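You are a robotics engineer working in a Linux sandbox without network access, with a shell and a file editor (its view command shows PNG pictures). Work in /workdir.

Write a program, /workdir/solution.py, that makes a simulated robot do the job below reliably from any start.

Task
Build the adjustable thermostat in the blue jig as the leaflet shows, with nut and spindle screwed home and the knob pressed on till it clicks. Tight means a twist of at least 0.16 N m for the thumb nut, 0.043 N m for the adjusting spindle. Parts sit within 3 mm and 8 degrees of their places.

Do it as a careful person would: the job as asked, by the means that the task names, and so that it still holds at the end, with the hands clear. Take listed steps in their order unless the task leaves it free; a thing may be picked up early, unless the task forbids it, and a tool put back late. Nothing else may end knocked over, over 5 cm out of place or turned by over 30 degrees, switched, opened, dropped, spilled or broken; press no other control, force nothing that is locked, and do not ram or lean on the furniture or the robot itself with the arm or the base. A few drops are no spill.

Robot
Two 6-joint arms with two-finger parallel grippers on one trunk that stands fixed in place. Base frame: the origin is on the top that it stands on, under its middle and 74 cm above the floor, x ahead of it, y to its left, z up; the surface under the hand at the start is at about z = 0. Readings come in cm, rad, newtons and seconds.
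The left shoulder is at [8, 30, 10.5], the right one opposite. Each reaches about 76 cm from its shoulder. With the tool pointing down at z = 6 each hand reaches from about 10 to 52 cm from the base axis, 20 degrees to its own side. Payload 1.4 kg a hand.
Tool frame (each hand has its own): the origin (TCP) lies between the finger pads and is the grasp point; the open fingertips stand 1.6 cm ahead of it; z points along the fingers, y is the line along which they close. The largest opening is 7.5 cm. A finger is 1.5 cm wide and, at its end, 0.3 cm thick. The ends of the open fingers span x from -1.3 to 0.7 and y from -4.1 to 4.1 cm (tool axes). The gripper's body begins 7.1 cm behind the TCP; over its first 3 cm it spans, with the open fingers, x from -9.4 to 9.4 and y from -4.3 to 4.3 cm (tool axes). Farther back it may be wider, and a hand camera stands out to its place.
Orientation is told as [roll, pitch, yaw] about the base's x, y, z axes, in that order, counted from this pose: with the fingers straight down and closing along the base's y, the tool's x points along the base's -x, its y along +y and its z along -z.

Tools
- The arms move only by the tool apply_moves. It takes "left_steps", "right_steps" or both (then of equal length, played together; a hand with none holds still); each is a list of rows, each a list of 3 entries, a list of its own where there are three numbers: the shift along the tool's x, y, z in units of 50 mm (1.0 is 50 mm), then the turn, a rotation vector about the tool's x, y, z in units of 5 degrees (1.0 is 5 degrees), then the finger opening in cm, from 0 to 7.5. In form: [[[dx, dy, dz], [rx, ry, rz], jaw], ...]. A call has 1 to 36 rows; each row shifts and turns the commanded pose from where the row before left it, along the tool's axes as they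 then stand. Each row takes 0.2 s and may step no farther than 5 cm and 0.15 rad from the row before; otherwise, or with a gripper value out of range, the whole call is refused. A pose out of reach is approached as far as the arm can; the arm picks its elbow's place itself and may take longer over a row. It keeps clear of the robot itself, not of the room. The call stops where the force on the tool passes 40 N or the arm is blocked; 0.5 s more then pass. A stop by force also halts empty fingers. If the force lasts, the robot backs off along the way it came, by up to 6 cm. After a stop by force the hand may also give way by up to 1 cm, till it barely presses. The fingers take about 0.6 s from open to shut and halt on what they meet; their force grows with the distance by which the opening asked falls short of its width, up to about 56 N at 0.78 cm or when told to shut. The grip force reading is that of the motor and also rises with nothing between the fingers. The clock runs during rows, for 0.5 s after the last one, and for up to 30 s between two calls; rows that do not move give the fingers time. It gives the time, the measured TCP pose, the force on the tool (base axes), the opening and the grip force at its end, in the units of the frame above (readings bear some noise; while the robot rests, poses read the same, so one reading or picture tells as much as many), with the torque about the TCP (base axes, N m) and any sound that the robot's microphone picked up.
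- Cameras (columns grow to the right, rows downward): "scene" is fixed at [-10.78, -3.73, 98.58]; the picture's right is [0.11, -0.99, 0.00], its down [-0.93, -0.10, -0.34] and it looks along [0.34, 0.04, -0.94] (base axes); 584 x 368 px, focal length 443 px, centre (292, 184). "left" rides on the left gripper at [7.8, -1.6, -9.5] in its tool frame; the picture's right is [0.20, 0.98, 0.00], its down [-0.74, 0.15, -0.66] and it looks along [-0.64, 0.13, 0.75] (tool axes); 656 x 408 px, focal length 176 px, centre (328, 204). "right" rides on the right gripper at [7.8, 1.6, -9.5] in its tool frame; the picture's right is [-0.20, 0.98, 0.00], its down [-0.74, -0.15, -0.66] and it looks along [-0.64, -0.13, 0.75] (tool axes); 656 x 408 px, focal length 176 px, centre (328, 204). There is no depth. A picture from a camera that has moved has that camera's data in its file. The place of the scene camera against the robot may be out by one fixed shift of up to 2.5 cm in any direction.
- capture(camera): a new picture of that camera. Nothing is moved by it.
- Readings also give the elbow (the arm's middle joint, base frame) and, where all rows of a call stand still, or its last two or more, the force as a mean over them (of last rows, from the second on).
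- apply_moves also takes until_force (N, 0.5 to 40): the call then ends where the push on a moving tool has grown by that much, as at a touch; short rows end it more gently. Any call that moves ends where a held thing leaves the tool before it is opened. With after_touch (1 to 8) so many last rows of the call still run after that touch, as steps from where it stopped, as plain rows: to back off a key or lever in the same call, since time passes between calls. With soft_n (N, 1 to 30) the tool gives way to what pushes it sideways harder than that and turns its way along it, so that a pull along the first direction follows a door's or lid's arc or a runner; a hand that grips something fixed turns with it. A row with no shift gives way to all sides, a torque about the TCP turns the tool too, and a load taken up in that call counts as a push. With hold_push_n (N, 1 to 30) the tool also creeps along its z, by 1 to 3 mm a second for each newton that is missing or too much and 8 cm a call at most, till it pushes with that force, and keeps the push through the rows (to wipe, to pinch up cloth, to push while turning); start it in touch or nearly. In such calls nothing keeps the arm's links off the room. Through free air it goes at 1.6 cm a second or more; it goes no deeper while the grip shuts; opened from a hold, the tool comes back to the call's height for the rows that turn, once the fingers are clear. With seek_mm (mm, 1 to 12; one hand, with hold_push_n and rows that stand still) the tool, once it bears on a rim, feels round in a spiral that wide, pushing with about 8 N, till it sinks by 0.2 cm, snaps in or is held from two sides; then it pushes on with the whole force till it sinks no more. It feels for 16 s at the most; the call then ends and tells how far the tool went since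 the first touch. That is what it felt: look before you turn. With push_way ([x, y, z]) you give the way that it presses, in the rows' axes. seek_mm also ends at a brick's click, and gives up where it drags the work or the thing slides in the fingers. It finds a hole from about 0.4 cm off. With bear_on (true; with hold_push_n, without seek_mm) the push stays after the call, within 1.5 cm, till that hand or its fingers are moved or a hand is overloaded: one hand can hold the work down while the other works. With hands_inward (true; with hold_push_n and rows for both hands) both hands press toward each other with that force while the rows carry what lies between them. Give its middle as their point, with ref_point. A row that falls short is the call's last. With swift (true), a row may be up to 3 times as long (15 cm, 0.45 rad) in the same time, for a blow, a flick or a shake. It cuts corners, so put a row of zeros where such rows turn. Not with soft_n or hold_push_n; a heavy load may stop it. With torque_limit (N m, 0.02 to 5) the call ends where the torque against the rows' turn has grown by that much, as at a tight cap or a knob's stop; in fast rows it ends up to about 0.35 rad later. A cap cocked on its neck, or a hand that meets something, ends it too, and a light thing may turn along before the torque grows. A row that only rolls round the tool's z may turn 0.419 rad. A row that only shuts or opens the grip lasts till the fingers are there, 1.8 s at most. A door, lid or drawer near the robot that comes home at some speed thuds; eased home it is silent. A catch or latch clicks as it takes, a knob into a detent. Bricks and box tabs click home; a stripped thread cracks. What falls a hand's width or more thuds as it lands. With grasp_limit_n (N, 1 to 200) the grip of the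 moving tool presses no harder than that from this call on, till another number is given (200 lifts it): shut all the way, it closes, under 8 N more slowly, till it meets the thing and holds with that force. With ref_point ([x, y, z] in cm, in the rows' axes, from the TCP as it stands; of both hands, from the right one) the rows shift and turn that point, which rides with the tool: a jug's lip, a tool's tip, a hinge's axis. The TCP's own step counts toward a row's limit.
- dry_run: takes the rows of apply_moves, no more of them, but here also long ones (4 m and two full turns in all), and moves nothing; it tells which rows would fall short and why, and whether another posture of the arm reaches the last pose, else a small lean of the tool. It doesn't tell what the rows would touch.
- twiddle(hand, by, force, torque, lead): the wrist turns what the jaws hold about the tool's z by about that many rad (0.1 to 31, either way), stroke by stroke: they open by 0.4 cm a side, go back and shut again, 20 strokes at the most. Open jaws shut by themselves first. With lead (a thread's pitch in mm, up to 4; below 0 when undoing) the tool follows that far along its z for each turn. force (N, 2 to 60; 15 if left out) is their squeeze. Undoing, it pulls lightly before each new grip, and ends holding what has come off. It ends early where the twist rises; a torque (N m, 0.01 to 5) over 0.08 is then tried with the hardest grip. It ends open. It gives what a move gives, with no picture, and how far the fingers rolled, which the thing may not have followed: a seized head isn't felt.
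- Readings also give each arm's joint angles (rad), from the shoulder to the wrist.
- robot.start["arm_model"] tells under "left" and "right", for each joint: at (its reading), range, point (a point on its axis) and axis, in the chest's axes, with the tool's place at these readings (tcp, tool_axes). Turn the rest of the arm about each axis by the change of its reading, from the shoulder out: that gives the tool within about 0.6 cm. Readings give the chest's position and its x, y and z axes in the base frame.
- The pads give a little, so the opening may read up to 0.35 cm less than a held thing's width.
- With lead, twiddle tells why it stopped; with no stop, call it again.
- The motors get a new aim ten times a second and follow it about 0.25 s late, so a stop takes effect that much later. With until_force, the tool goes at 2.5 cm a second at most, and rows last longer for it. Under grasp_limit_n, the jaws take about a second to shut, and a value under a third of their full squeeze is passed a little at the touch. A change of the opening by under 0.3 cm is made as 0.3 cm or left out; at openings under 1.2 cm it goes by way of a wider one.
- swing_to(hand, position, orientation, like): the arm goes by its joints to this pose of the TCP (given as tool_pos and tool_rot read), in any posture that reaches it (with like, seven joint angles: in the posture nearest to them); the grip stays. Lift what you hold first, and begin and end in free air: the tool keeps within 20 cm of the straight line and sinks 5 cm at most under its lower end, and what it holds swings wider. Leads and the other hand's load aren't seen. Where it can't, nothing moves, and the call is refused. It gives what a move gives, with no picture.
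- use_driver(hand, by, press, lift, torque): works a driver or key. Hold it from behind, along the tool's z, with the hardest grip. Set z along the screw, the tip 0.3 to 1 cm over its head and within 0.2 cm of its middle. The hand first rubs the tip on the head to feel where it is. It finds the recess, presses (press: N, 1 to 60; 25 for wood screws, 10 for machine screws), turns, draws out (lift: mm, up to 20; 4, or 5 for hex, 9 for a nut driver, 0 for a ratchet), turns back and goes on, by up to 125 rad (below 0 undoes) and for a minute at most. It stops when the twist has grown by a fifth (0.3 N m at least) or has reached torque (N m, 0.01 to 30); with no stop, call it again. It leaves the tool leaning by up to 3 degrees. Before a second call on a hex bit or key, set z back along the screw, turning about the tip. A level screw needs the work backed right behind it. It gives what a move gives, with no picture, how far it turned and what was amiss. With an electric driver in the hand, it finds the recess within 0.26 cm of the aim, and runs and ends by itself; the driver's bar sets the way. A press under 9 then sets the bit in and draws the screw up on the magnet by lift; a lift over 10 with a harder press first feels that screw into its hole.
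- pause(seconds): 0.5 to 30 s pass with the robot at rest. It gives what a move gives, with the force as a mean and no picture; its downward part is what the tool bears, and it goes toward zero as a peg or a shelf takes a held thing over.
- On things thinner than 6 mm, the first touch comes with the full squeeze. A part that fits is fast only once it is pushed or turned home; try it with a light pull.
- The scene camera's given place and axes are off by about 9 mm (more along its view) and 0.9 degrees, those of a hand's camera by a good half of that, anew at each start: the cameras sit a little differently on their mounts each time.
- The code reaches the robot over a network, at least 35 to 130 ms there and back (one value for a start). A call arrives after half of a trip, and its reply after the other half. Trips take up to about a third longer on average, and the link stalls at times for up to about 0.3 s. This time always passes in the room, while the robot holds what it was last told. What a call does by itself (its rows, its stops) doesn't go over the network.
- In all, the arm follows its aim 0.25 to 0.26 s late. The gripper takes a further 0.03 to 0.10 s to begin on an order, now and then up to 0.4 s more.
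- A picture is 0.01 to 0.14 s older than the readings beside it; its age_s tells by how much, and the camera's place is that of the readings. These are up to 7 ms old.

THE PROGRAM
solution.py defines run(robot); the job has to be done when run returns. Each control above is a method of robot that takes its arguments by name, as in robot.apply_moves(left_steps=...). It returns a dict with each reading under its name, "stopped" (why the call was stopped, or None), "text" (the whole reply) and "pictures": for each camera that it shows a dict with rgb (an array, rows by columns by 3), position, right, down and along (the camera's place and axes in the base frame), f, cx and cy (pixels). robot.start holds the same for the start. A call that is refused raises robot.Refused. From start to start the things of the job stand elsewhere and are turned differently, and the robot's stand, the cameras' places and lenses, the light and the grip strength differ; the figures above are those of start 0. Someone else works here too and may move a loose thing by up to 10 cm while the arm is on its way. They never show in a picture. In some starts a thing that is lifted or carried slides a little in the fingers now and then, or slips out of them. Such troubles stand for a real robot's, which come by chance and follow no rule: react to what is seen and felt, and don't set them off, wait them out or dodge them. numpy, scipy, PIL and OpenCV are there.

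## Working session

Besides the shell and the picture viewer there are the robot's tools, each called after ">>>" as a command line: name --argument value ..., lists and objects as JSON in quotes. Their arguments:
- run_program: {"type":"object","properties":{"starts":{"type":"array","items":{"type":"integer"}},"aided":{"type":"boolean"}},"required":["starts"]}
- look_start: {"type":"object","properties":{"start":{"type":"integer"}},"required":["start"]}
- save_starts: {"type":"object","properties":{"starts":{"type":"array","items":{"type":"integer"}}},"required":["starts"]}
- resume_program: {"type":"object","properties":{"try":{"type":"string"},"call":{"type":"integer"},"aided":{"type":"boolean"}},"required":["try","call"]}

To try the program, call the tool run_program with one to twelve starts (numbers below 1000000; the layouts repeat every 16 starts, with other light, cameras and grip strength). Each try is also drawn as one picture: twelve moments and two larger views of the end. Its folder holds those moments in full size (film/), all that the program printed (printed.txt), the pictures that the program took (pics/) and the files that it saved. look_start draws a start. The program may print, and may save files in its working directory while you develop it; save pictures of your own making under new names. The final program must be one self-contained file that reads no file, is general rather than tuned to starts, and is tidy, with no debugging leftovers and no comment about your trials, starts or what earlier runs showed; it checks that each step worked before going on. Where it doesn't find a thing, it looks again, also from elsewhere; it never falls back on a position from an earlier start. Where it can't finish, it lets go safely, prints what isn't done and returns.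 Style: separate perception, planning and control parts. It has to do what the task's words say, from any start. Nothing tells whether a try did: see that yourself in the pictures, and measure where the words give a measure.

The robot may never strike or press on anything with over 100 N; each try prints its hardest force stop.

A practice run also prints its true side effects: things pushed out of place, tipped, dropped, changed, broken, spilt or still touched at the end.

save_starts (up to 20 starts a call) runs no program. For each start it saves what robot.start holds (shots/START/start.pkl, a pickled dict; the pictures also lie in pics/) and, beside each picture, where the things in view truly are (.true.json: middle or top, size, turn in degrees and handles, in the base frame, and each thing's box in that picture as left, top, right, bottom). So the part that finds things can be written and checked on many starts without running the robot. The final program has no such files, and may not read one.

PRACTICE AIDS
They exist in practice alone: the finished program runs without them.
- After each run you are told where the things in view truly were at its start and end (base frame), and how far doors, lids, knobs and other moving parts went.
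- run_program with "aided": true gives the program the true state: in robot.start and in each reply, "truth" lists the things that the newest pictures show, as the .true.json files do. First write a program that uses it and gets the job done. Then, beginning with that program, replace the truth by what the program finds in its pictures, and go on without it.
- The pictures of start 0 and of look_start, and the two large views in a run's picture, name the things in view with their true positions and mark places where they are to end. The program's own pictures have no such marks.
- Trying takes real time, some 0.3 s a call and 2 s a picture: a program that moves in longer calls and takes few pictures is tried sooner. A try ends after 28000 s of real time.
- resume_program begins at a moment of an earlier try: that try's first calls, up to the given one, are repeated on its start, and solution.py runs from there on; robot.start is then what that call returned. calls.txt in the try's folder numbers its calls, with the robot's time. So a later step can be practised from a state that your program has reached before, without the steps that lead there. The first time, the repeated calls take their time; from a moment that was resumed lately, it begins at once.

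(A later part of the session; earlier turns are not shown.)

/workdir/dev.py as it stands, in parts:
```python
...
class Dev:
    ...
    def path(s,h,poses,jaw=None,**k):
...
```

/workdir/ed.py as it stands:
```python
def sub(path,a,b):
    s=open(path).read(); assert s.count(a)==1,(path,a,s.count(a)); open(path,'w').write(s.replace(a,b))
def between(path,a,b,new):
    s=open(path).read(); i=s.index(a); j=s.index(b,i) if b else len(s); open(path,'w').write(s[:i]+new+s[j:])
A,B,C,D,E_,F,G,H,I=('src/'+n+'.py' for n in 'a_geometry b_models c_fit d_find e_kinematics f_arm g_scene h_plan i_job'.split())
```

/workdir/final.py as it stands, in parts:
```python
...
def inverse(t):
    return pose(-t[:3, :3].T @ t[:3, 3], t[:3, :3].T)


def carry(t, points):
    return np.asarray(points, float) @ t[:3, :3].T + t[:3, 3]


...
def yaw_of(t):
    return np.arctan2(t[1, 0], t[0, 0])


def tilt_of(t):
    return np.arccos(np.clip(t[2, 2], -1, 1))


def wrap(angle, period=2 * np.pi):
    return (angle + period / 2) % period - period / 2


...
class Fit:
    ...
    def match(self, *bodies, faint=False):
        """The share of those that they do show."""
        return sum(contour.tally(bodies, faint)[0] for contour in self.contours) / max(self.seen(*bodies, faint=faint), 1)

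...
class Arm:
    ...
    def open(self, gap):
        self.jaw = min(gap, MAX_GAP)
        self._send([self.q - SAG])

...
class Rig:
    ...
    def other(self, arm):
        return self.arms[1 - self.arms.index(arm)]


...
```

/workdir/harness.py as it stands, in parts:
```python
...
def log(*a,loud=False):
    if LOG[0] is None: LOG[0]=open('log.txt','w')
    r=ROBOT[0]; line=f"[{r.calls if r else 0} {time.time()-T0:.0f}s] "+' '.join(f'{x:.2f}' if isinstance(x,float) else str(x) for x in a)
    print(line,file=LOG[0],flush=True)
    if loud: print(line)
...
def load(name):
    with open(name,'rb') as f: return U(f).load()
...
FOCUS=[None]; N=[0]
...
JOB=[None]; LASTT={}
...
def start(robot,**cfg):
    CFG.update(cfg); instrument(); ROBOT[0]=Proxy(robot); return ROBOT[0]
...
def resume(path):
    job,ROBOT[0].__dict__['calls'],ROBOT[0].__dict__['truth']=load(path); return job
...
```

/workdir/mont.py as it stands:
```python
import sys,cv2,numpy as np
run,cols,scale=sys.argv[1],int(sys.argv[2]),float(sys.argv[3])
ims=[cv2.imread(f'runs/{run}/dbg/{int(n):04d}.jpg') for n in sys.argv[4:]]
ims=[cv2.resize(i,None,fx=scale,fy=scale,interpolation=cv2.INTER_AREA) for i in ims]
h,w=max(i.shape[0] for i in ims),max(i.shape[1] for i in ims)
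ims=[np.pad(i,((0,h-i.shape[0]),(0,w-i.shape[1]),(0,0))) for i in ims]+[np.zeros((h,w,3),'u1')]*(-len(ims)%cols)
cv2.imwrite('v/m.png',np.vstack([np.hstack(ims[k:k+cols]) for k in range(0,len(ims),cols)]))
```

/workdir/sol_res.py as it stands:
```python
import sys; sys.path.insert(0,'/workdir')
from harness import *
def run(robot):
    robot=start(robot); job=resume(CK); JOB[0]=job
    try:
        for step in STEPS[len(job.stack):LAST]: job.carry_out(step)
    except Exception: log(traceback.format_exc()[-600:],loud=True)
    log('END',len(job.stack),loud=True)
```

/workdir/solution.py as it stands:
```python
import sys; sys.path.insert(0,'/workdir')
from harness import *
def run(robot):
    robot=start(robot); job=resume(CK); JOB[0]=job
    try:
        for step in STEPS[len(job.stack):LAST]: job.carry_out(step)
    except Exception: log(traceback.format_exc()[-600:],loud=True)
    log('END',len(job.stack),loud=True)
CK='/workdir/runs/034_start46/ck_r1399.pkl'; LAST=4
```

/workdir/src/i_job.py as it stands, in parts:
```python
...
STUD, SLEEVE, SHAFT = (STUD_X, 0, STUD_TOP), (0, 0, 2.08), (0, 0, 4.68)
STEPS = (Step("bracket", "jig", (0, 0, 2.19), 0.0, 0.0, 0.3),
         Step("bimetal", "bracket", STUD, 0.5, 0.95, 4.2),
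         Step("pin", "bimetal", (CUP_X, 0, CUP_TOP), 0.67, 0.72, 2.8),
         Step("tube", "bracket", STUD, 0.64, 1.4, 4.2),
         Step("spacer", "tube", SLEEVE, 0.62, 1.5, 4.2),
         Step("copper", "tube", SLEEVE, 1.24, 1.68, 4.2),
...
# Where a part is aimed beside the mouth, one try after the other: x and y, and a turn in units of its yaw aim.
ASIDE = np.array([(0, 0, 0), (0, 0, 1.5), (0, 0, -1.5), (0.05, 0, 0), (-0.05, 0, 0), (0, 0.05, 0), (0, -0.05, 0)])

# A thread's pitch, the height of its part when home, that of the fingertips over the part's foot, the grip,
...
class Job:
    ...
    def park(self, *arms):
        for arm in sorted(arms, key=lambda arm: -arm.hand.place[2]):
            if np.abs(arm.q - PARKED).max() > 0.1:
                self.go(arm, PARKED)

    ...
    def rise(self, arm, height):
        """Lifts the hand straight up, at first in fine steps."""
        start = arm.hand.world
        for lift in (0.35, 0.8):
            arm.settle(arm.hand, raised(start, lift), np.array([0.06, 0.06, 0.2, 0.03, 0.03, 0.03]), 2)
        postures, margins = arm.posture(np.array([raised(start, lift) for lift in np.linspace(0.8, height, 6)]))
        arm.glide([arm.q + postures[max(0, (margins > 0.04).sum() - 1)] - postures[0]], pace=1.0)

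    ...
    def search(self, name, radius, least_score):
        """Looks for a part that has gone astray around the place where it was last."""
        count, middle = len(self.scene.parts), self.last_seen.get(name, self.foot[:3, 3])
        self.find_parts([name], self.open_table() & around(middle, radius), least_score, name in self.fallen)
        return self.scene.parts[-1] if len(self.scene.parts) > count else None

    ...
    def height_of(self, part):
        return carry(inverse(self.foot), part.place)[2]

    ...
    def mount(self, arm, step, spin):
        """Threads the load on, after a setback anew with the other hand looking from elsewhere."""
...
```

```bash
cd /workdir && cat > t57.py <<'EOF'
from harness import *
from t45 import R
import glob,re
for run in ('runs/034_start37','runs/033_start33','runs/034_start42','runs/034_start38'):
    print(run)
    L=open(run+'/log.txt').read().split('\n')
    i=next(k for k,l in enumerate(L) if 'PICKED brass' in l); j=next(k for k,l in enumerate(L) if 'DONE brass' in l)
    held=np.array([[float(x) for x in m.groups()] for l in L[i:j] for m in [re.search(r'look.*HELD\[(\S+) (\S+) (\S+)\|',l)] if m])
    print(' held',held.mean(0),len(held))
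    print(' ',[l.split('MOVED ')[1].split('->')[1] for l in L[i:j] if 'MOVED tube' in l][:30])
    print(' ',[l.split('T[')[1] for l in L[:i] if 'DONE tube' in l])
    fs=sorted(glob.glob(run+'/dbg/*load.pkl'))
    n=0
    for f in fs:
        s,views,p=load(f)
        if p.name!='brass': continue
        n+=1
        if n%4!=1: continue
        tube=next(t for t in s.parts if t.name=='tube'); br=next(t for t in s.parts if t.name=='bracket')
        print('  ',f[-12:],'tube top',carry(tube.world,(0,0,2.08)),'mid',tube.middle,'stud',carry(br.world,STUD),'bracket',br.middle,'jig',s.fixtures['jig'].place, 'yaws %.1f %.1f'%(np.degrees(wrap(yaw_of(tube.world),np.pi/2)),np.degrees(yaw_of(br.world))), 'tilt %.1f'%np.degrees(tilt_of(tube.world)))
EOF
./py t57.py
```

```text
runs/034_start37
 held [ 9.7  -0.55  0.08] 107
  [' [27.4  3.1  3.6 89.   0. ]', ' [27.4  3.1  3.6 91.   0. ]', ' [27.4  3.1  3.6 93.   0. ]', ' [27.5  3.1  3.6 89.   0. ]', ' [27.5  3.2  3.6 91.   0. ]', ' [27.5  3.1  3.6 90.   2. ]', ' [27.5  3.1  3.6 90.   0. ]', ' [27.6  3.   3.6 87.   0. ]', ' [27.6  3.   3.6 90.   0. ]', ' [27.6  3.   3.6 88.   1. ]', ' [27.5  3.   3.6 90.   3. ]', ' [27.5  3.1  3.6 91.   0. ]', ' [27.5  3.   3.6 88.   2. ]', ' [27.5  3.1  3.6 89.   0. ]', ' [27.5  3.1  3.6 90.   3. ]', ' [27.5  3.1  3.6 90.   0. ]', ' [27.6  3.1  3.6 90.   3. ]', ' [27.6  3.1  3.6 91.   0. ]', ' [27.5  3.1  3.6 90.   2. ]', ' [27.5  3.1  3.6 90.   0. ]']
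  ['27.5, 3.1, 3.6] 91/0 z[2.6, 4.6] ']
   0137load.pkl tube top [26.44  3.04  4.63] mid [26.45  3.06  3.59] stud [26.46  3.1   6.05] bracket [26.48  1.    3.94] jig [26.52  1.04  0.  ] yaws -1.6 -89.6 tilt 0.7
   0158load.pkl tube top [26.5   3.16  4.65] mid [26.5   3.17  3.61] stud [26.49  3.17  6.07] bracket [26.48  1.08  3.94] jig [26.52  1.03  0.  ] yaws -2.1 -89.8 tilt 0.7
   0176load.pkl tube top [26.58  3.09  4.66] mid [26.57  3.09  3.62] stud [26.56  3.1   6.08] bracket [26.54  1.    3.96] jig [26.52  1.03  0.  ] yaws -3.2 -90.1 tilt 0.4
   0196load.pkl tube top [26.6   3.01  4.65] mid [26.6   3.02  3.61] stud [26.57  3.06  6.08] bracket [26.56  0.95  3.97] jig [26.52  1.03  0.  ] yaws -2.9 -90.2 tilt 0.3
   0211load.pkl tube top [26.59  3.01  4.65] mid [26.59  3.03  3.61] stud [26.58  3.07  6.07] bracket [26.57  0.96  3.97] jig [26.52  1.03  0.01] yaws -1.1 -89.9 tilt 0.8
   0229load.pkl tube top [26.59  3.08  4.65] mid [26.59  3.09  3.61] stud [26.59  3.09  6.08] bracket [26.59  0.99  3.97] jig [26.52  1.03  0.01] yaws -0.4 -90.0 tilt 0.8
runs/033_start33
 held [-3.13 -0.79 -0.01] 120
  [' [ 27.5   3.1   3.6 -90.    2. ]', ' [ 27.5   3.    3.6 -90.    0. ]', ' [ 27.5   3.1   3.6 -89.    2. ]', ' [ 27.5   3.    3.6 -89.    0. ]', ' [ 27.4   3.1   3.6 -90.    2. ]', ' [ 27.5   3.1   3.6 -90.    0. ]', ' [ 27.4   3.    3.6 -92.    0. ]', ' [ 27.4   3.    3.6 -90.    0. ]', ' [ 27.5   3.    3.6 -88.    0. ]']
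  ['27.5, 3.0, 3.6] -91/0 z[2.6, 4.6] ']
   0137load.pkl tube top [27.78  3.05  4.63] mid [27.78  3.07  3.59] stud [27.77  3.09  6.07] bracket [27.76  0.99  3.95] jig [27.81  1.04  0.  ] yaws -0.6 -90.0 tilt 0.9
   0159load.pkl tube top [27.8   3.03  4.62] mid [27.78  3.05  3.58] stud [27.78  3.1   6.04] bracket [27.75  0.99  3.94] jig [27.81  1.04  0.  ] yaws 0.2 -90.4 tilt 1.2
   0178load.pkl tube top [27.81  2.99  4.61] mid [27.79  3.    3.57] stud [27.8   3.07  6.04] bracket [27.77  0.96  3.94] jig [27.81  1.04  0.  ] yaws -1.8 -90.3 tilt 1.2
   0196load.pkl tube top [27.77  2.99  4.62] mid [27.76  3.    3.58] stud [27.8   3.06  6.06] bracket [27.77  0.94  3.97] jig [27.81  1.04  0.  ] yaws -1.4 -90.3 tilt 1.0
   0216load.pkl tube top [27.78  3.    4.64] mid [27.77  3.    3.6 ] stud [27.77  3.05  6.06] bracket [27.77  0.94  3.95] jig [27.81  1.04  0.  ] yaws -1.5 -89.9 tilt 0.6
   0235load.pkl tube top [27.83  3.05  4.64] mid [27.81  3.04  3.6 ] stud [27.8   3.04  6.06] bracket [27.79  0.93  3.95] jig [27.81  1.04  0.01] yaws -2.2 -90.0 tilt 1.2
runs/034_start42
 held [ 6.    1.   -0.57] 7
  []
  ['27.4, 3.1, 3.6] -180/0 z[2.6, 4.6] ']
   0157load.pkl tube top [26.86  2.93  4.66] mid [26.88  2.92  3.62] stud [26.91  2.94  6.07] bracket [26.89  0.84  3.96] jig [26.89  0.87  0.  ] yaws 0.1 -90.5 tilt 1.0
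runs/034_start38
 held [ 8.  -0.2  0. ] 10
  [' [ 27.6   3.1   3.6 180.    0. ]']
  ['27.5, 3.2, 3.6] -178/0 z[2.6, 4.6] ']
   0144load.pkl tube top [26.73  3.14  4.62] mid [26.75  3.14  3.58] stud [26.72  3.13  6.08] bracket [26.74  1.03  3.97] jig [26.71  1.01  0.  ] yaws -1.2 -89.3 tilt 0.6
```

```bash
cd /workdir && cat > e_tmp.py <<'EOF'
from ed import *
sub(I,'''ASIDE = np.array([(0, 0, 0), (0, 0, 1.5), (0, 0, -1.5), (0.05, 0, 0), (-0.05, 0, 0), (0, 0.05, 0), (0, -0.05, 0)])
''','''# The x is the least certain, as the cameras can only look along a blade that is held.
ASIDE = np.array([(0, 0, 0), (-0.07, 0, 0), (0, 0, 1.5), (0.07, 0, 0), (-0.13, 0, 0), (0, 0, -1.5), (-0.04, 0.06, 0),
                  (-0.04, -0.06, 0), (0.13, 0, 0)])
''')
EOF
./py e_tmp.py; grep "CHECKPOINT 7" runs/034_start37/log.txt runs/033_start33/log.txt; (cat sol_res.py; echo "CK='/workdir/runs/034_start37/ck_7.pkl'; LAST=8") > solution.py
```

```text
runs/034_start37/log.txt:[1741 1249s] CHECKPOINT 7 call 1741
runs/033_start33/log.txt:[1625 931s] CHECKPOINT 7 call 1625
```

>>> resume_program --try "034_start37" --call 1741 --aided true

```text
start 37: the program ran to its end; ended at 1258 s after 334 calls; force stops 0; side effects: none; picture: runs/036_start37/film.png
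truly, at the start (base frame, cm): thermostat bracket middle [43.5, -3.5, 2.1], turned -86.0 degrees; bimetal strip middle [25.2, 20.7, 1.8], turned -91.0 degrees; square ceramic tube middle [30.2, 14.0, 1.0], turned 121.0 degrees; ceramic spacer middle [25.5, -14.6, 2.7], turned -90.0 degrees; copper contact blade middle [29.8, 21.0, 1.6], turned -90.0 degrees; ceramic spacer middle [27.8, -18.7, 1.9], turned -96.0 degrees; brass contact blade middle [34.4, 20.9, 1.4], turned -92.0 degrees; ceramic spacer middle [34.8, -23.2, 1.9], turned -52.0 degrees; steel bridge middle [38.5, 21.3, 1.8], turned -84.0 degrees; washer middle [33.9, -18.7, 1.7], turned -76.0 degrees; red stop ring middle [30.3, -23.4, 2.6], turned -90.0 degrees; thumb nut middle [22.9, 10.3, 0.6], turned 13.0 degrees; adjusting spindle middle [39.3, 9.8, 0.9], turned -35.0 degrees; black knob middle [34.6, -4.3, 0.9], turned 62.0 degrees; stiff-lead thermostat middle [37.6, -41.2, 4.7], turned -84.0 degrees; stiff-lead thermostat middle [31.4, -41.1, 4.7], turned -77.0 degrees
truly, at the end (base frame, cm): thermostat bracket middle [27.5, 1.0, 4.0], turned -90.0 degrees; bimetal strip middle [27.6, 1.2, 2.8], turned -89.0 degrees; square ceramic tube middle [27.6, 3.0, 3.6], turned 91.0 degrees; ceramic spacer middle [27.6, 3.1, 2.9], turned -44.0 degrees; copper contact blade middle [27.6, 2.8, 3.3], turned -88.0 degrees; ceramic spacer middle [27.8, -18.7, 1.9], turned -96.0 degrees; brass contact blade middle [27.6, 2.3, 3.9], turned -87.0 degrees; ceramic spacer middle [27.6, 3.0, 3.6], turned -67.0 degrees; steel bridge middle [38.5, 21.3, 1.8], turned -84.0 degrees; red stop ring middle [30.3, -23.4, 2.6], turned -90.0 degrees; thumb nut middle [22.9, 10.3, 0.6], turned 13.0 degrees; adjusting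 spindle middle [39.3, 9.8, 0.9], turned -35.0 degrees; black knob middle [34.6, -4.3, 0.9], turned 62.0 degrees; thermostat leaflet middle [60.8, 1.8, 13.3], turned -96.0 degrees
[2075 842s] END 8
```

```bash
cd /workdir; r=$(ls -d runs/036*); grep -v "route\|objection" $r/log.txt | cut -c1-170 | awk '/PICKED brass/{p=1} /DONE brass/{print; exit} p{ if ($0~/LOWER|viewpoint|RECOVER|PICKED|EXAMINE/) { if ($0~/LOWER/) print $1,$5,$6,"|",rel,"|",last2,"|",st; else print $0; rel=""} if ($0~/RELOCATE/) {match($0,/\[[^\]]*\|[^\]]*\] HELD/); rel=substr($0,RSTART,RLENGTH-5)} if ($0~/look/) {last2=last; match($0,/HELD\[[^\]]*\]/); last=$3 " " substr($0,RSTART,RLENGTH)} if ($0~/settle/) {split($0,a,"->"); st=a[2]} }'
```

```text
[2028 766s] PICKED brass left 1.74 T[34.3, 20.9, 4.3] -93/1 z[4.0, 4.6]
[2032 769s] viewpoint right 0.5s [26.4   2.77  4.78] [  6.11 -20.05   4.29]
[2067 True 0.16 | [-0.1 0.8 0.1|-26 4 -23] | look15 HELD[9 -0 -0|1/1 y1] |  [0.9 0.0 -1.3|27 -29 1]
[2075 842s] EXAMINE brass 0.70/338x2 1.14 [-0.2 1.2 0.8|-0 6 42] tilt 0.3 T[27.6, 2.3, 3.9] -87/0 z[3.6, 4.1]
[2075 842s] DONE brass T[27.6, 2.3, 3.9] -87/0 z[3.6, 4.1] T[27.5, 1.0, 4.0] -90/0 z[1.9, 6.1]
```

```bash
cd /workdir && cat > solution.py <<'EOF'
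import sys; sys.path.insert(0,'/workdir')
from harness import *
def run(robot):
    robot=start(robot); job=resume('/workdir/runs/033_start33/ck_r2377.pkl'); JOB[0]=job
    arm=next(a for a in job.rig.arms if a.load); step=STEPS[7]; FOCUS[0]=arm.load
    log('PICKED brass')
    try:
        for k in range(3):
            job.park(job.rig.other(arm)); job.rise(arm, step.clear + 1.5 - job.height_of(arm.load))
            job.mount(arm,step,np.eye(4))
    except Exception: log(traceback.format_exc()[-600:],loud=True)
    log('DONE brass',len(job.stack),loud=True)
EOF
cat > low.sh <<'EOF'
grep -v "route\|objection" $1/log.txt | cut -c1-170 | awk '/PICKED '$2'/{p=1} /DONE '$2'/{if(p){print; exit}} p{ if ($0~/LOWER|viewpoint|RECOVER|PICKED|EXAMINE/) { if ($0~/LOWER/) print $1,$5,$6,"|",rel,"|",last2,"|",st; else print $0; rel=""} if ($0~/RELOCATE/) {match($0,/\[[^\]]*\|[^\]]*\] HELD/); rel=substr($0,RSTART,RLENGTH-5)} if ($0~/look/) {last2=last; match($0,/HELD\[[^\]]*\]/); last=$3 " " substr($0,RSTART,RLENGTH)} if ($0~/settle/) {split($0,a,"->"); st=a[2]} }'
EOF
./py -c "
from harness import *
from t45 import R
job=load('runs/033_start33/ck_r2377.pkl')[0]; print([a.load and a.load.name for a in job.rig.arms], sorted(job.__dict__))"
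```

```text
['brass', None] ['belief', 'fallen', 'last_seen', 'planner', 'rig', 'scene', 'source', 'stack']
```

>>> resume_program --try "033_start33" --call 2377 --aided true

```text
start 33: the program ran to its end; ended at 1958 s after 688 calls; force stops 0; side effects: st upper is still touched; picture: runs/037_start33/film.png
truly, at the start (base frame, cm): thermostat bracket middle [16.3, 1.2, 2.1], turned -23.0 degrees; bimetal strip middle [26.1, 21.0, 1.8], turned -90.0 degrees; ceramic push pin middle [37.7, -7.9, 0.7], turned 139.0 degrees; square ceramic tube middle [35.8, 18.3, 1.5], turned 12.0 degrees; ceramic spacer middle [30.4, -18.6, 1.9], turned -62.0 degrees; copper contact blade middle [30.9, 22.1, 1.6], turned -90.0 degrees; ceramic spacer middle [25.5, -19.0, 2.7], turned -90.0 degrees; brass contact blade middle [34.2, 20.8, 1.4], turned -90.0 degrees; ceramic spacer middle [25.5, -23.4, 2.7], turned -90.0 degrees; steel bridge middle [38.6, 21.0, 1.8], turned -90.0 degrees; washer middle [35.6, -16.9, 1.7], turned -106.0 degrees; red stop ring middle [30.3, -23.4, 2.6], turned -90.0 degrees; thumb nut middle [43.2, 4.9, 0.6], turned 73.0 degrees; adjusting spindle middle [32.9, -32.9, 0.9], turned 58.0 degrees; black knob middle [42.4, -31.6, 0.9], turned 43.0 degrees; stiff-lead thermostat middle [37.6, -41.2, 4.7], turned -84.0 degrees
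truly, at the end (base frame, cm): thermostat bracket middle [27.5, 1.0, 4.0], turned -90.0 degrees; bimetal strip middle [27.6, 1.2, 2.8], turned -88.0 degrees; square ceramic tube middle [27.5, 3.0, 3.6], turned -89.0 degrees; ceramic spacer middle [30.4, -18.6, 1.9], turned -62.0 degrees; copper contact blade middle [27.5, 2.8, 3.4], turned -89.0 degrees; ceramic spacer middle [27.5, 3.0, 3.6], turned -11.0 degrees; brass contact blade middle [27.6, 2.2, 5.0], turned -91.0 degrees; ceramic spacer middle [27.6, 3.0, 2.9], turned -17.0 degrees; steel bridge middle [38.6, 21.0, 1.8], turned -90.0 degrees; washer middle [35.6, -16.9, 1.7], turned -106.0 degrees; red stop ring middle [30.3, -23.4, 2.6], turned -90.0 degrees; thumb nut middle [43.2, 4.9, 0.6], turned 73.0 degrees; adjusting spindle middle [32.9, -32.9, 0.9], turned 58.0 degrees; thermostat leaflet middle [62.5, -3.9, 13.3], turned -90.0 degrees; stiff-lead thermostat middle [37.6, -41.2, 4.7], turned -84.0 degrees; stiff-lead thermostat middle [31.4, -41.1, 4.7], turned -77.0 degrees
Trying again to thread the brass on: the brass does not go onto the tube.
Trying again to thread the brass on: the brass does not go onto the tube.
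[3065 3000s] Traceback (most recent call last):
  File "solution.py", line 10, in run
    job.mount(arm,step,np.eye(4))
    ~~~~~~~~~^^^^^^^^^^^^^^^^^^^^
  File "/workdir/src/i_job.py", line 373, in mount
    return self.thread_on(arm, step, spin)
           ~~~~~~~~~~~~~~^^^^^^^^^^^^^^^^^
  File "/workdir/src/i_job.py", line 367, in thread_on
    raise Setback(f"the {part.name} does not go onto the {step.guide}")
f_arm.Setback: the brass does not go onto the tube

[3065 3000s] DONE brass 7
```

```bash
cd /workdir; sh low.sh $(ls -d runs/037*) brass
```

```text
[2377 1497s] PICKED brass
[2388 1507s] viewpoint right 0.5s [27.79  2.79  4.79] [-12.5   -6.33   8.6 ]
[2419 False 0.46 |  | look7 HELD[-3 -1 -0|2/1 y0] |  [-1.1 -0.2 -4.4|14 -25 -7]
[2439 False 0.46 |  | look11 HELD[-3 -1 -1|3/2 y0] |  [-0.9 -0.8 -4.1|32 -30 -11]
[2463 False 0.45 |  | look16 HELD[-4 -1 0|2/1 y0] |  [-0.6 -0.9 -4.3|12 -14 -22]
[2484 False 0.46 |  | look20 HELD[-3 -1 0|2/1 y-0] |  [-0.6 -0.6 -4.2|6 -9 -5]
[2502 False 0.50 |  | look24 HELD[-3 -0 -0|2/1 y-0] |  [-0.4 -1.0 -4.5|19 -25 -7]
[2520 False 0.46 |  | look28 HELD[-3 -0 -1|2/1 y-0] |  [-1.1 -1.1 -3.9|7 -3 -9]
[2552 False 0.45 |  | look34 HELD[-3 -1 -0|2/2 y0] |  [-0.4 -0.7 -4.3|17 -18 -6]
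[2577 False 0.46 | [-0.1 0.0 -0.0|5 -2 -1] | look39 HELD[-3 -0 -1|2/2 y-0] |  [-0.5 -0.7 -4.1|20 -15 2]
[2605 False 0.49 |  | look44 HELD[-3 0 -1|2/2 y-0] |  [-0.4 -0.5 -4.4|24 -8 16]
[2622 1999s] viewpoint right 0.4s [27.77  2.85  4.81] [ -0.41 -18.47   9.22]
[2661 False 0.41 |  | look55 HELD[-3 -1 -0|2/2 y0] |  [0.4 -1.2 -4.0|21 -10 13]
[2687 False 0.42 |  | look60 HELD[-3 -0 0|2/2 y-1] |  [-0.7 -1.1 -3.9|37 -21 -14]
[2708 False 0.42 |  | look64 HELD[-4 -0 1|2/2 y-0] |  [-0.1 -0.5 -3.3|28 -2 7]
[2731 False 0.46 |  | look68 HELD[-4 -1 0|2/1 y-0] |  [-0.7 -0.8 -4.2|18 -4 1]
[2757 False 0.43 |  | look73 HELD[-3 -1 0|2/2 y0] |  [-0.7 -0.8 -4.1|23 -10 -0]
[2778 False 0.44 |  | look77 HELD[-3 -0 -1|2/1 y-0] |  [-0.4 -0.2 -4.0|17 -15 -3]
[2794 False 0.45 |  | look81 HELD[-3 -1 0|2/2 y0] |  [-0.8 -2.0 -4.2|23 -22 -2]
[2819 False 0.44 |  | look86 HELD[-3 -0 0|2/2 y0] |  [0.1 -0.8 -4.0|27 -12 8]
[2840 False 0.47 |  | look91 HELD[-3 0 -0|2/2 y0] |  [-0.3 -0.8 -4.2|24 -15 4]
[2864 2472s] viewpoint right 1.4s [27.8   2.77  4.78] [  5.32 -18.89   7.62]
[2906 False 0.42 |  | look103 HELD[-3 -0 1|2/1 y-0] |  [-0.2 -0.5 -4.2|16 -19 6]
[2930 False 0.41 |  | look108 HELD[-3 -1 0|2/1 y-1] |  [-0.7 0.1 -3.8|10 -27 11]
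[2954 False 0.45 |  | look112 HELD[-3 -0 0|2/1 y-0] |  [-0.8 -0.5 -4.1|14 -28 -7]
[2974 False 0.47 |  | look116 HELD[-3 -1 -0|3/1 y-0] |  [-0.1 -1.4 -4.4|16 -22 -15]
[2989 False 0.47 |  | look120 HELD[-3 -0 -0|3/2 y0] |  [-0.5 -0.4 -4.2|23 -38 13]
[3007 False 0.47 |  | look125 HELD[-3 -0 -0|2/0 y-0] |  [-1.4 -0.8 -4.3|10 -16 2]
[3027 False 0.47 |  | look129 HELD[-3 -1 0|2/1 y-1] |  [0.2 -0.7 -4.3|17 -22 0]
[3043 False 0.47 |  | look133 HELD[-3 -1 0|3/2 y0] |  [-0.1 -1.2 -4.1|26 -23 -10]
[3059 False 0.48 |  | look137 HELD[-4 -1 0|3/1 y-1] |  [-0.4 -0.9 -4.2|27 -16 -9]
[3065 3000s] DONE brass 7
```

```bash
cd /workdir; r=runs/037_start33; grep -v "route\|objection" $r/log.txt | cut -c1-190 | sed -n 8,40p; ls $r/pics | head -5; ls $r/pics | wc -l; grep -c "MOVED" $r/log.txt;  grep "MOVED" $r/log.txt | cut -c1-120 | head -30
```

```text
[2397 1520s]   look3 brass=0.76/405 jig=0.95/601 HELD[-3 -1 0|1/1 y-0] l[-0.0 -0.0 0.0|-0 -0 0] r[0.0 0.0 -0.0|0 -0 0] part [0.1 0.0 0.0|0 -2 -4] sig [0.2 0.1 0.1|9 3 3]
[2399 1522s]   settle True 2 [-0.3 -0.2 -5.1|-10 5 1] -> [-0.1 0.0 -0.4|0 -4 3]
[2401 1524s]   look4 brass=0.77/425 jig=0.93/598 HELD[-3 -1 -1|1/0 y0] l[0.2 -0.2 0.4|0 2 1] r[-0.0 0.0 -0.0|0 -0 0] part [0.1 0.0 -0.0|1 -0 -0] sig [0.2 0.1 0.1|7 2 3]
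[2402 1525s]   settle True 1 [-0.1 0.1 -8.9|-0 -5 4] -> [-0.4 -0.4 -0.7|-6 2 5]
[2404 1527s]   look5 brass=0.77/411 jig=0.94/599 HELD[-3 -1 0|1/0 y0] l[-0.3 -0.0 -0.2|-1 -1 -0] r[-0.0 -0.0 -0.1|-0 -0 0] part [0.0 -0.0 -0.0|1 -0 1] sig [0.1 0.1 0.1|6 2 2]
[2408 1534s]   settle True 4 [-0.7 -0.5 -7.5|-8 3 3] -> [0.1 -0.1 -0.2|4 -15 5]
[2410 1536s]   look6 brass=0.77/407 jig=0.95/585 HELD[-3 -1 -0|2/1 y0] l[0.2 0.2 -0.0|-0 -1 -1] r[-0.1 -0.0 0.0|1 -0 0] part [0.0 0.0 0.0|1 0 0] sig [0.1 0.1 0.1|6 2 2]
[2411 1537s]   settle True 1 [0.3 -0.4 -0.2|3 -15 4] -> [-0.1 0.1 -0.3|6 -10 4]
[2413 1539s]   look7 brass=0.73/405 jig=0.93/590 HELD[-3 -1 -0|2/1 y0] l[-0.1 -0.1 0.0|-0 1 0] r[-0.0 -0.0 0.0|0 0 0] part [0.0 0.0 -0.0|0 -0 -0] sig [0.1 0.1 0.1|6 2 2]
[2417 1556s]   settle False 4 [-0.1 0.1 -6.2|5 -11 4] -> [-1.1 -0.2 -4.4|14 -25 -7]
[2419 1558s]   look8 brass=0.73/384 jig=0.94/592 HELD[-3 -1 0|3/2 y0] l[0.3 0.8 -0.3|-2 -1 -3] r[-0.1 0.1 -0.1|-1 -0 0] part [0.1 0.0 0.1|2 1 2] sig [0.2 0.1 0.2|10 3 4]
[2419 1558s] LOWER brass False 0.46
[2423 1566s]   settle True 4 [-0.8 -0.9 4.8|9 -25 -16] -> [-0.6 -0.5 0.3|13 -7 1]
[2425 1568s]   look9 brass=0.71/391 jig=0.92/590 HELD[-3 -1 -0|3/1 y0] l[-0.2 -0.6 0.2|2 0 1] r[-0.1 -0.1 0.0|0 0 0] part [0.0 0.0 -0.0|-1 0 -0] sig [0.1 0.1 0.1|9 3 3]
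[2427 1570s]   look10 brass=0.73/405 jig=0.92/593 HELD[-3 -1 -0|3/2 y1] l[0.0 -0.0 -0.0|0 -0 0] r[0.0 0.0 0.0|-0 -0 -0] part [-0.1 0.1 -0.1|-7 -3 -6] sig [0.2 0.1 0.1|12 3 4]
[2431 1577s]   settle True 4 [-1.7 -0.1 -2.8|25 -4 8] -> [-0.2 0.1 -0.4|29 -15 -1]
[2433 1578s]   look11 brass=0.78/403 jig=0.93/582 HELD[-3 -1 -1|3/2 y0] l[0.2 0.3 0.0|-1 2 0] r[-0.1 0.0 0.0|0 0 0] part [0.0 -0.0 0.0|3 1 2] sig [0.1 0.1 0.1|10 2 3]
[2437 1593s]   settle False 4 [-0.0 -0.1 -6.4|24 -18 -4] -> [-0.9 -0.8 -4.1|32 -30 -11]
[2439 1595s]   look12 brass=0.76/400 jig=0.93/574 HELD[-3 -1 -1|4/3 y0] l[-0.0 0.4 -0.3|-1 -1 -2] r[0.0 0.0 -0.1|0 1 -1] part [0.0 -0.1 0.1|1 0 1] sig [0.2 0.1 0.2|11 3 3]
[2439 1595s] LOWER brass False 0.46
[2440 1600s]   settle True 1 [-0.8 -1.1 4.8|28 -32 -16] -> [0.3 0.3 -0.0|1 -1 -2]
[2442 1602s]   look13 brass=0.73/407 jig=0.94/584 HELD[-3 -1 -0|2/0 y0] l[0.3 0.3 0.1|-1 1 -2] r[-0.1 0.0 0.0|0 0 -0] part [0.0 -0.0 -0.0|0 0 1] sig [0.1 0.1 0.1|9 2 3]
[2444 1604s]   look14 brass=0.75/404 jig=0.94/586 HELD[-3 -1 -0|2/1 y-0] l[-0.0 -0.0 -0.0|-0 -0 -0] r[-0.0 0.0 -0.0|0 0 -0] part [0.0 -0.0 -0.0|-2 0 1] sig [0.2 0.1 0.1|12 3 3]
[2448 1610s]   settle True 4 [1.0 -0.1 -3.0|1 -1 18] -> [-0.1 -0.0 -0.4|12 1 11]
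[2450 1611s]   look15 brass=0.72/403 jig=0.93/579 HELD[-4 -1 0|2/1 y-0] l[-0.3 -0.7 0.0|0 0 2] r[-0.1 0.0 0.0|0 0 0] part [0.0 0.0 0.0|1 -0 -1] sig [0.1 0.1 0.1|10 2 3]
[2455 1615s]   settle True 5 [-0.4 0.7 -0.6|10 1 15] -> [-0.1 -0.1 -0.2|8 -4 -7]
[2457 1617s]   look16 brass=0.76/401 jig=0.91/590 HELD[-4 -1 0|2/1 y0] l[-0.1 0.0 -0.2|-2 -0 -1] r[-0.0 0.0 -0.0|-0 -0 0] part [-0.0 -0.0 0.0|1 0 -0] sig [0.1 0.1 0.1|8 2 2]
[2461 1637s]   settle False 4 [-0.0 -0.2 -6.4|6 -4 -8] -> [-0.6 -0.9 -4.3|12 -14 -22]
[2463 1639s]   look17 brass=0.74/397 jig=0.92/592 HELD[-3 -0 0|3/1 y-0] l[-0.1 0.0 -0.0|1 -2 2] r[-0.0 -0.0 -0.0|0 0 0] part [0.0 -0.0 0.0|4 0 -2] sig [0.2 0.1 0.2|11 3 3]
[2463 1639s] LOWER brass False 0.45
[2471 1651s]   settle True 8 [-0.7 -0.8 4.9|7 -14 -19] -> [-0.3 -0.1 -0.9|-2 -1 -1]
[2473 1652s]   look18 brass=0.75/404 jig=0.92/595 HELD[-3 -1 -0|2/0 y-0] l[0.1 0.4 0.1|-1 2 -1] r[-0.1 -0.1 0.3|2 -0 0] part [0.0 0.0 -0.0|1 0 1] sig [0.2 0.1 0.1|9 2 3]
[2475 1654s]   look19 brass=0.76/401 jig=0.90/597 HELD[-3 -1 -0|2/0 y-0] l[-0.0 -0.0 -0.0|0 0 0] r[-0.0 0.0 -0.0|0 0 0] part [-0.1 0.0 -0.1|3 -0 0] sig [0.2 0.1 0.1|12 3 4]
2441_right.json
2441_right.png
2455_left.json
2455_left.png
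2456_right.json
562
12
[2552 1853s] MOVED copper [ 27.5   2.7   3.4 -90.    0. ] -> [ 27.5   2.7   3.4 -89.    2. ]
[2556 1861s] MOVED copper [ 27.5   2.7   3.4 -89.    2. ] -> [ 27.5   2.7   3.4 -89.    0. ]
[2778 2292s] MOVED tube [ 27.5   3.    3.6 -88.    0. ] -> [ 27.5   3.    3.6 -91.    0. ]
[2831 2419s] MOVED tube [ 27.5   3.    3.6 -91.    0. ] -> [ 27.5   3.    3.6 -89.    0. ]
[2906 2535s] MOVED copper [ 27.5   2.7   3.4 -89.    0. ] -> [ 27.6   2.7   3.4 -89.    3. ]
[2909 2544s] MOVED copper [ 27.6   2.7   3.4 -89.    3. ] -> [ 27.5   2.7   3.4 -89.    0. ]
[2930 2591s] MOVED copper [ 27.5   2.7   3.4 -89.    0. ] -> [ 27.6   2.7   3.4 -89.    3. ]
[2940 2606s] MOVED copper [ 27.6   2.7   3.4 -89.    3. ] -> [ 27.5   2.7   3.4 -89.    0. ]
[2989 2769s] MOVED copper [ 27.5   2.7   3.4 -89.    0. ] -> [ 27.6   2.7   3.4 -89.    3. ]
[2993 2779s] MOVED copper [ 27.6   2.7   3.4 -89.    3. ] -> [ 27.5   2.7   3.4 -89.    0. ]
[3007 2815s] MOVED copper [ 27.5   2.7   3.4 -89.    0. ] -> [ 27.6   2.7   3.4 -89.    3. ]
[3010 2825s] MOVED copper [ 27.6   2.7   3.4 -89.    3. ] -> [ 27.5   2.7   3.4 -89.    0. ]
```

```bash
cd /workdir && ./py mont.py 037_start33 2 0.8 8 9 57 105
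```

```text
(no output)
```

View /workdir/v/m.png

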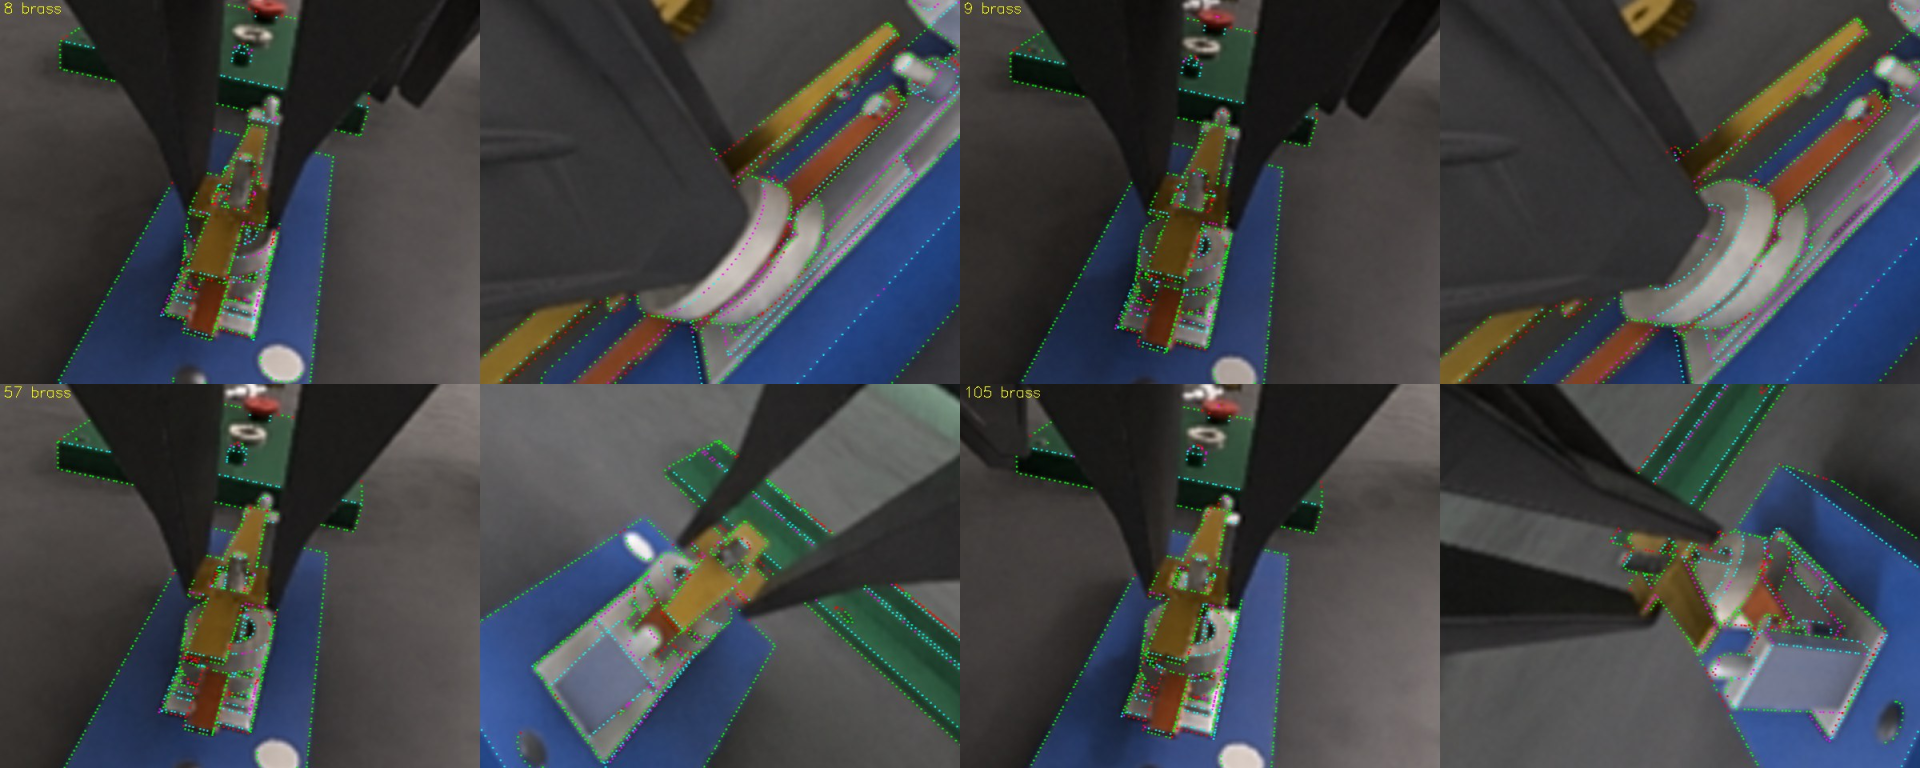

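```bash
cd /workdir && cat > t58.py <<'EOF'
from harness import *
from t45 import R
import glob,re
for run in sorted(glob.glob('runs/033_*')+glob.glob('runs/034_*')+glob.glob('runs/037_*')):
    out={}
    for f in sorted(glob.glob(run+'/dbg/*load.pkl')):
        s,views,p=load(f)
        arm=next(a for a in s.rig.arms if a.load is p)
        tips=np.vstack([carry(inverse(p.world)@fg.world,fg.shape.pieces[0].corners) for fg in arm.fingers])
        out.setdefault(p.name,[]).append(-tips[:,2].min())
    print(run[5:],*(f"{k}:"+','.join(f'{x:.2f}' for x in v[:9]) for k,v in out.items() if k in('brass','copper','bimetal','bridge','spacer','washer')))
EOF
./py t58.py
```

```text
033_start33 bimetal:0.30 spacer:0.03,0.03,-0.19 copper:0.35 brass:0.30,0.31,0.31,0.35,0.40,0.46,0.50,0.52,0.51 bridge:0.48 washer:-0.16
033_start34 bimetal:0.08 spacer:-0.18,-0.14,-0.04 copper:0.33,0.35 brass:0.30 bridge:0.48 washer:-0.14
033_start35 bimetal:0.00 spacer:-0.11,-0.14,-0.15 copper:0.24 brass:0.30 bridge:0.53 washer:0.12
033_start39 bimetal:0.02 spacer:-0.05,-0.12,-0.15 copper:-0.10,-0.17 brass:0.27 bridge:0.50 washer:-0.11
034_start36 bimetal:0.34 spacer:-0.05,-0.12,-0.07 copper:-0.07 brass:0.34 bridge:0.46 washer:0.02
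034_start37 bimetal:0.07 spacer:-0.09,-0.12,-0.10 copper:0.28 brass:0.28,0.37,0.44,0.45,0.52,0.53,0.53,0.53,0.52 bridge:0.54 washer:-0.15
034_start38 bimetal:0.18 spacer:-0.12,-0.11,-0.13 copper:0.47 brass:0.42 bridge:0.47 washer:-0.13
034_start40 bimetal:-0.01 spacer:-0.05,-0.11,-0.25 copper:0.29 brass:0.33 bridge:0.15 washer:-0.12
034_start41 bimetal:0.29 spacer:-0.07,-0.14,-0.11 copper:0.07 brass:0.32 bridge:0.46 washer:-0.11
034_start42 bimetal:0.05 spacer:-0.02,-0.07,-0.14 copper:0.32 brass:0.28 bridge:0.53 washer:-0.12
034_start43 bimetal:0.31 spacer:-0.14,-0.05,-0.05 copper:0.34,0.34 brass:0.36 bridge:0.52 washer:-0.11
034_start44 bimetal:0.46
034_start45 bimetal:-0.05 spacer:-0.17,-0.18,-0.08 copper:0.37,0.35,0.34 brass:-0.08 bridge:0.49 washer:0.02
034_start46 bimetal:0.15
034_start47 bimetal:0.38 spacer:-0.12,-0.12,-0.15 copper:0.38 brass:0.32,0.31 bridge:0.52 washer:0.08
034_start48 bimetal:0.01 spacer:-0.07,-0.00,-0.21 copper:0.31 brass:0.24 bridge:0.50 washer:-0.11
037_start33 brass:0.67,0.68,0.67,0.68,0.68,0.68,0.68,0.67,0.68
```

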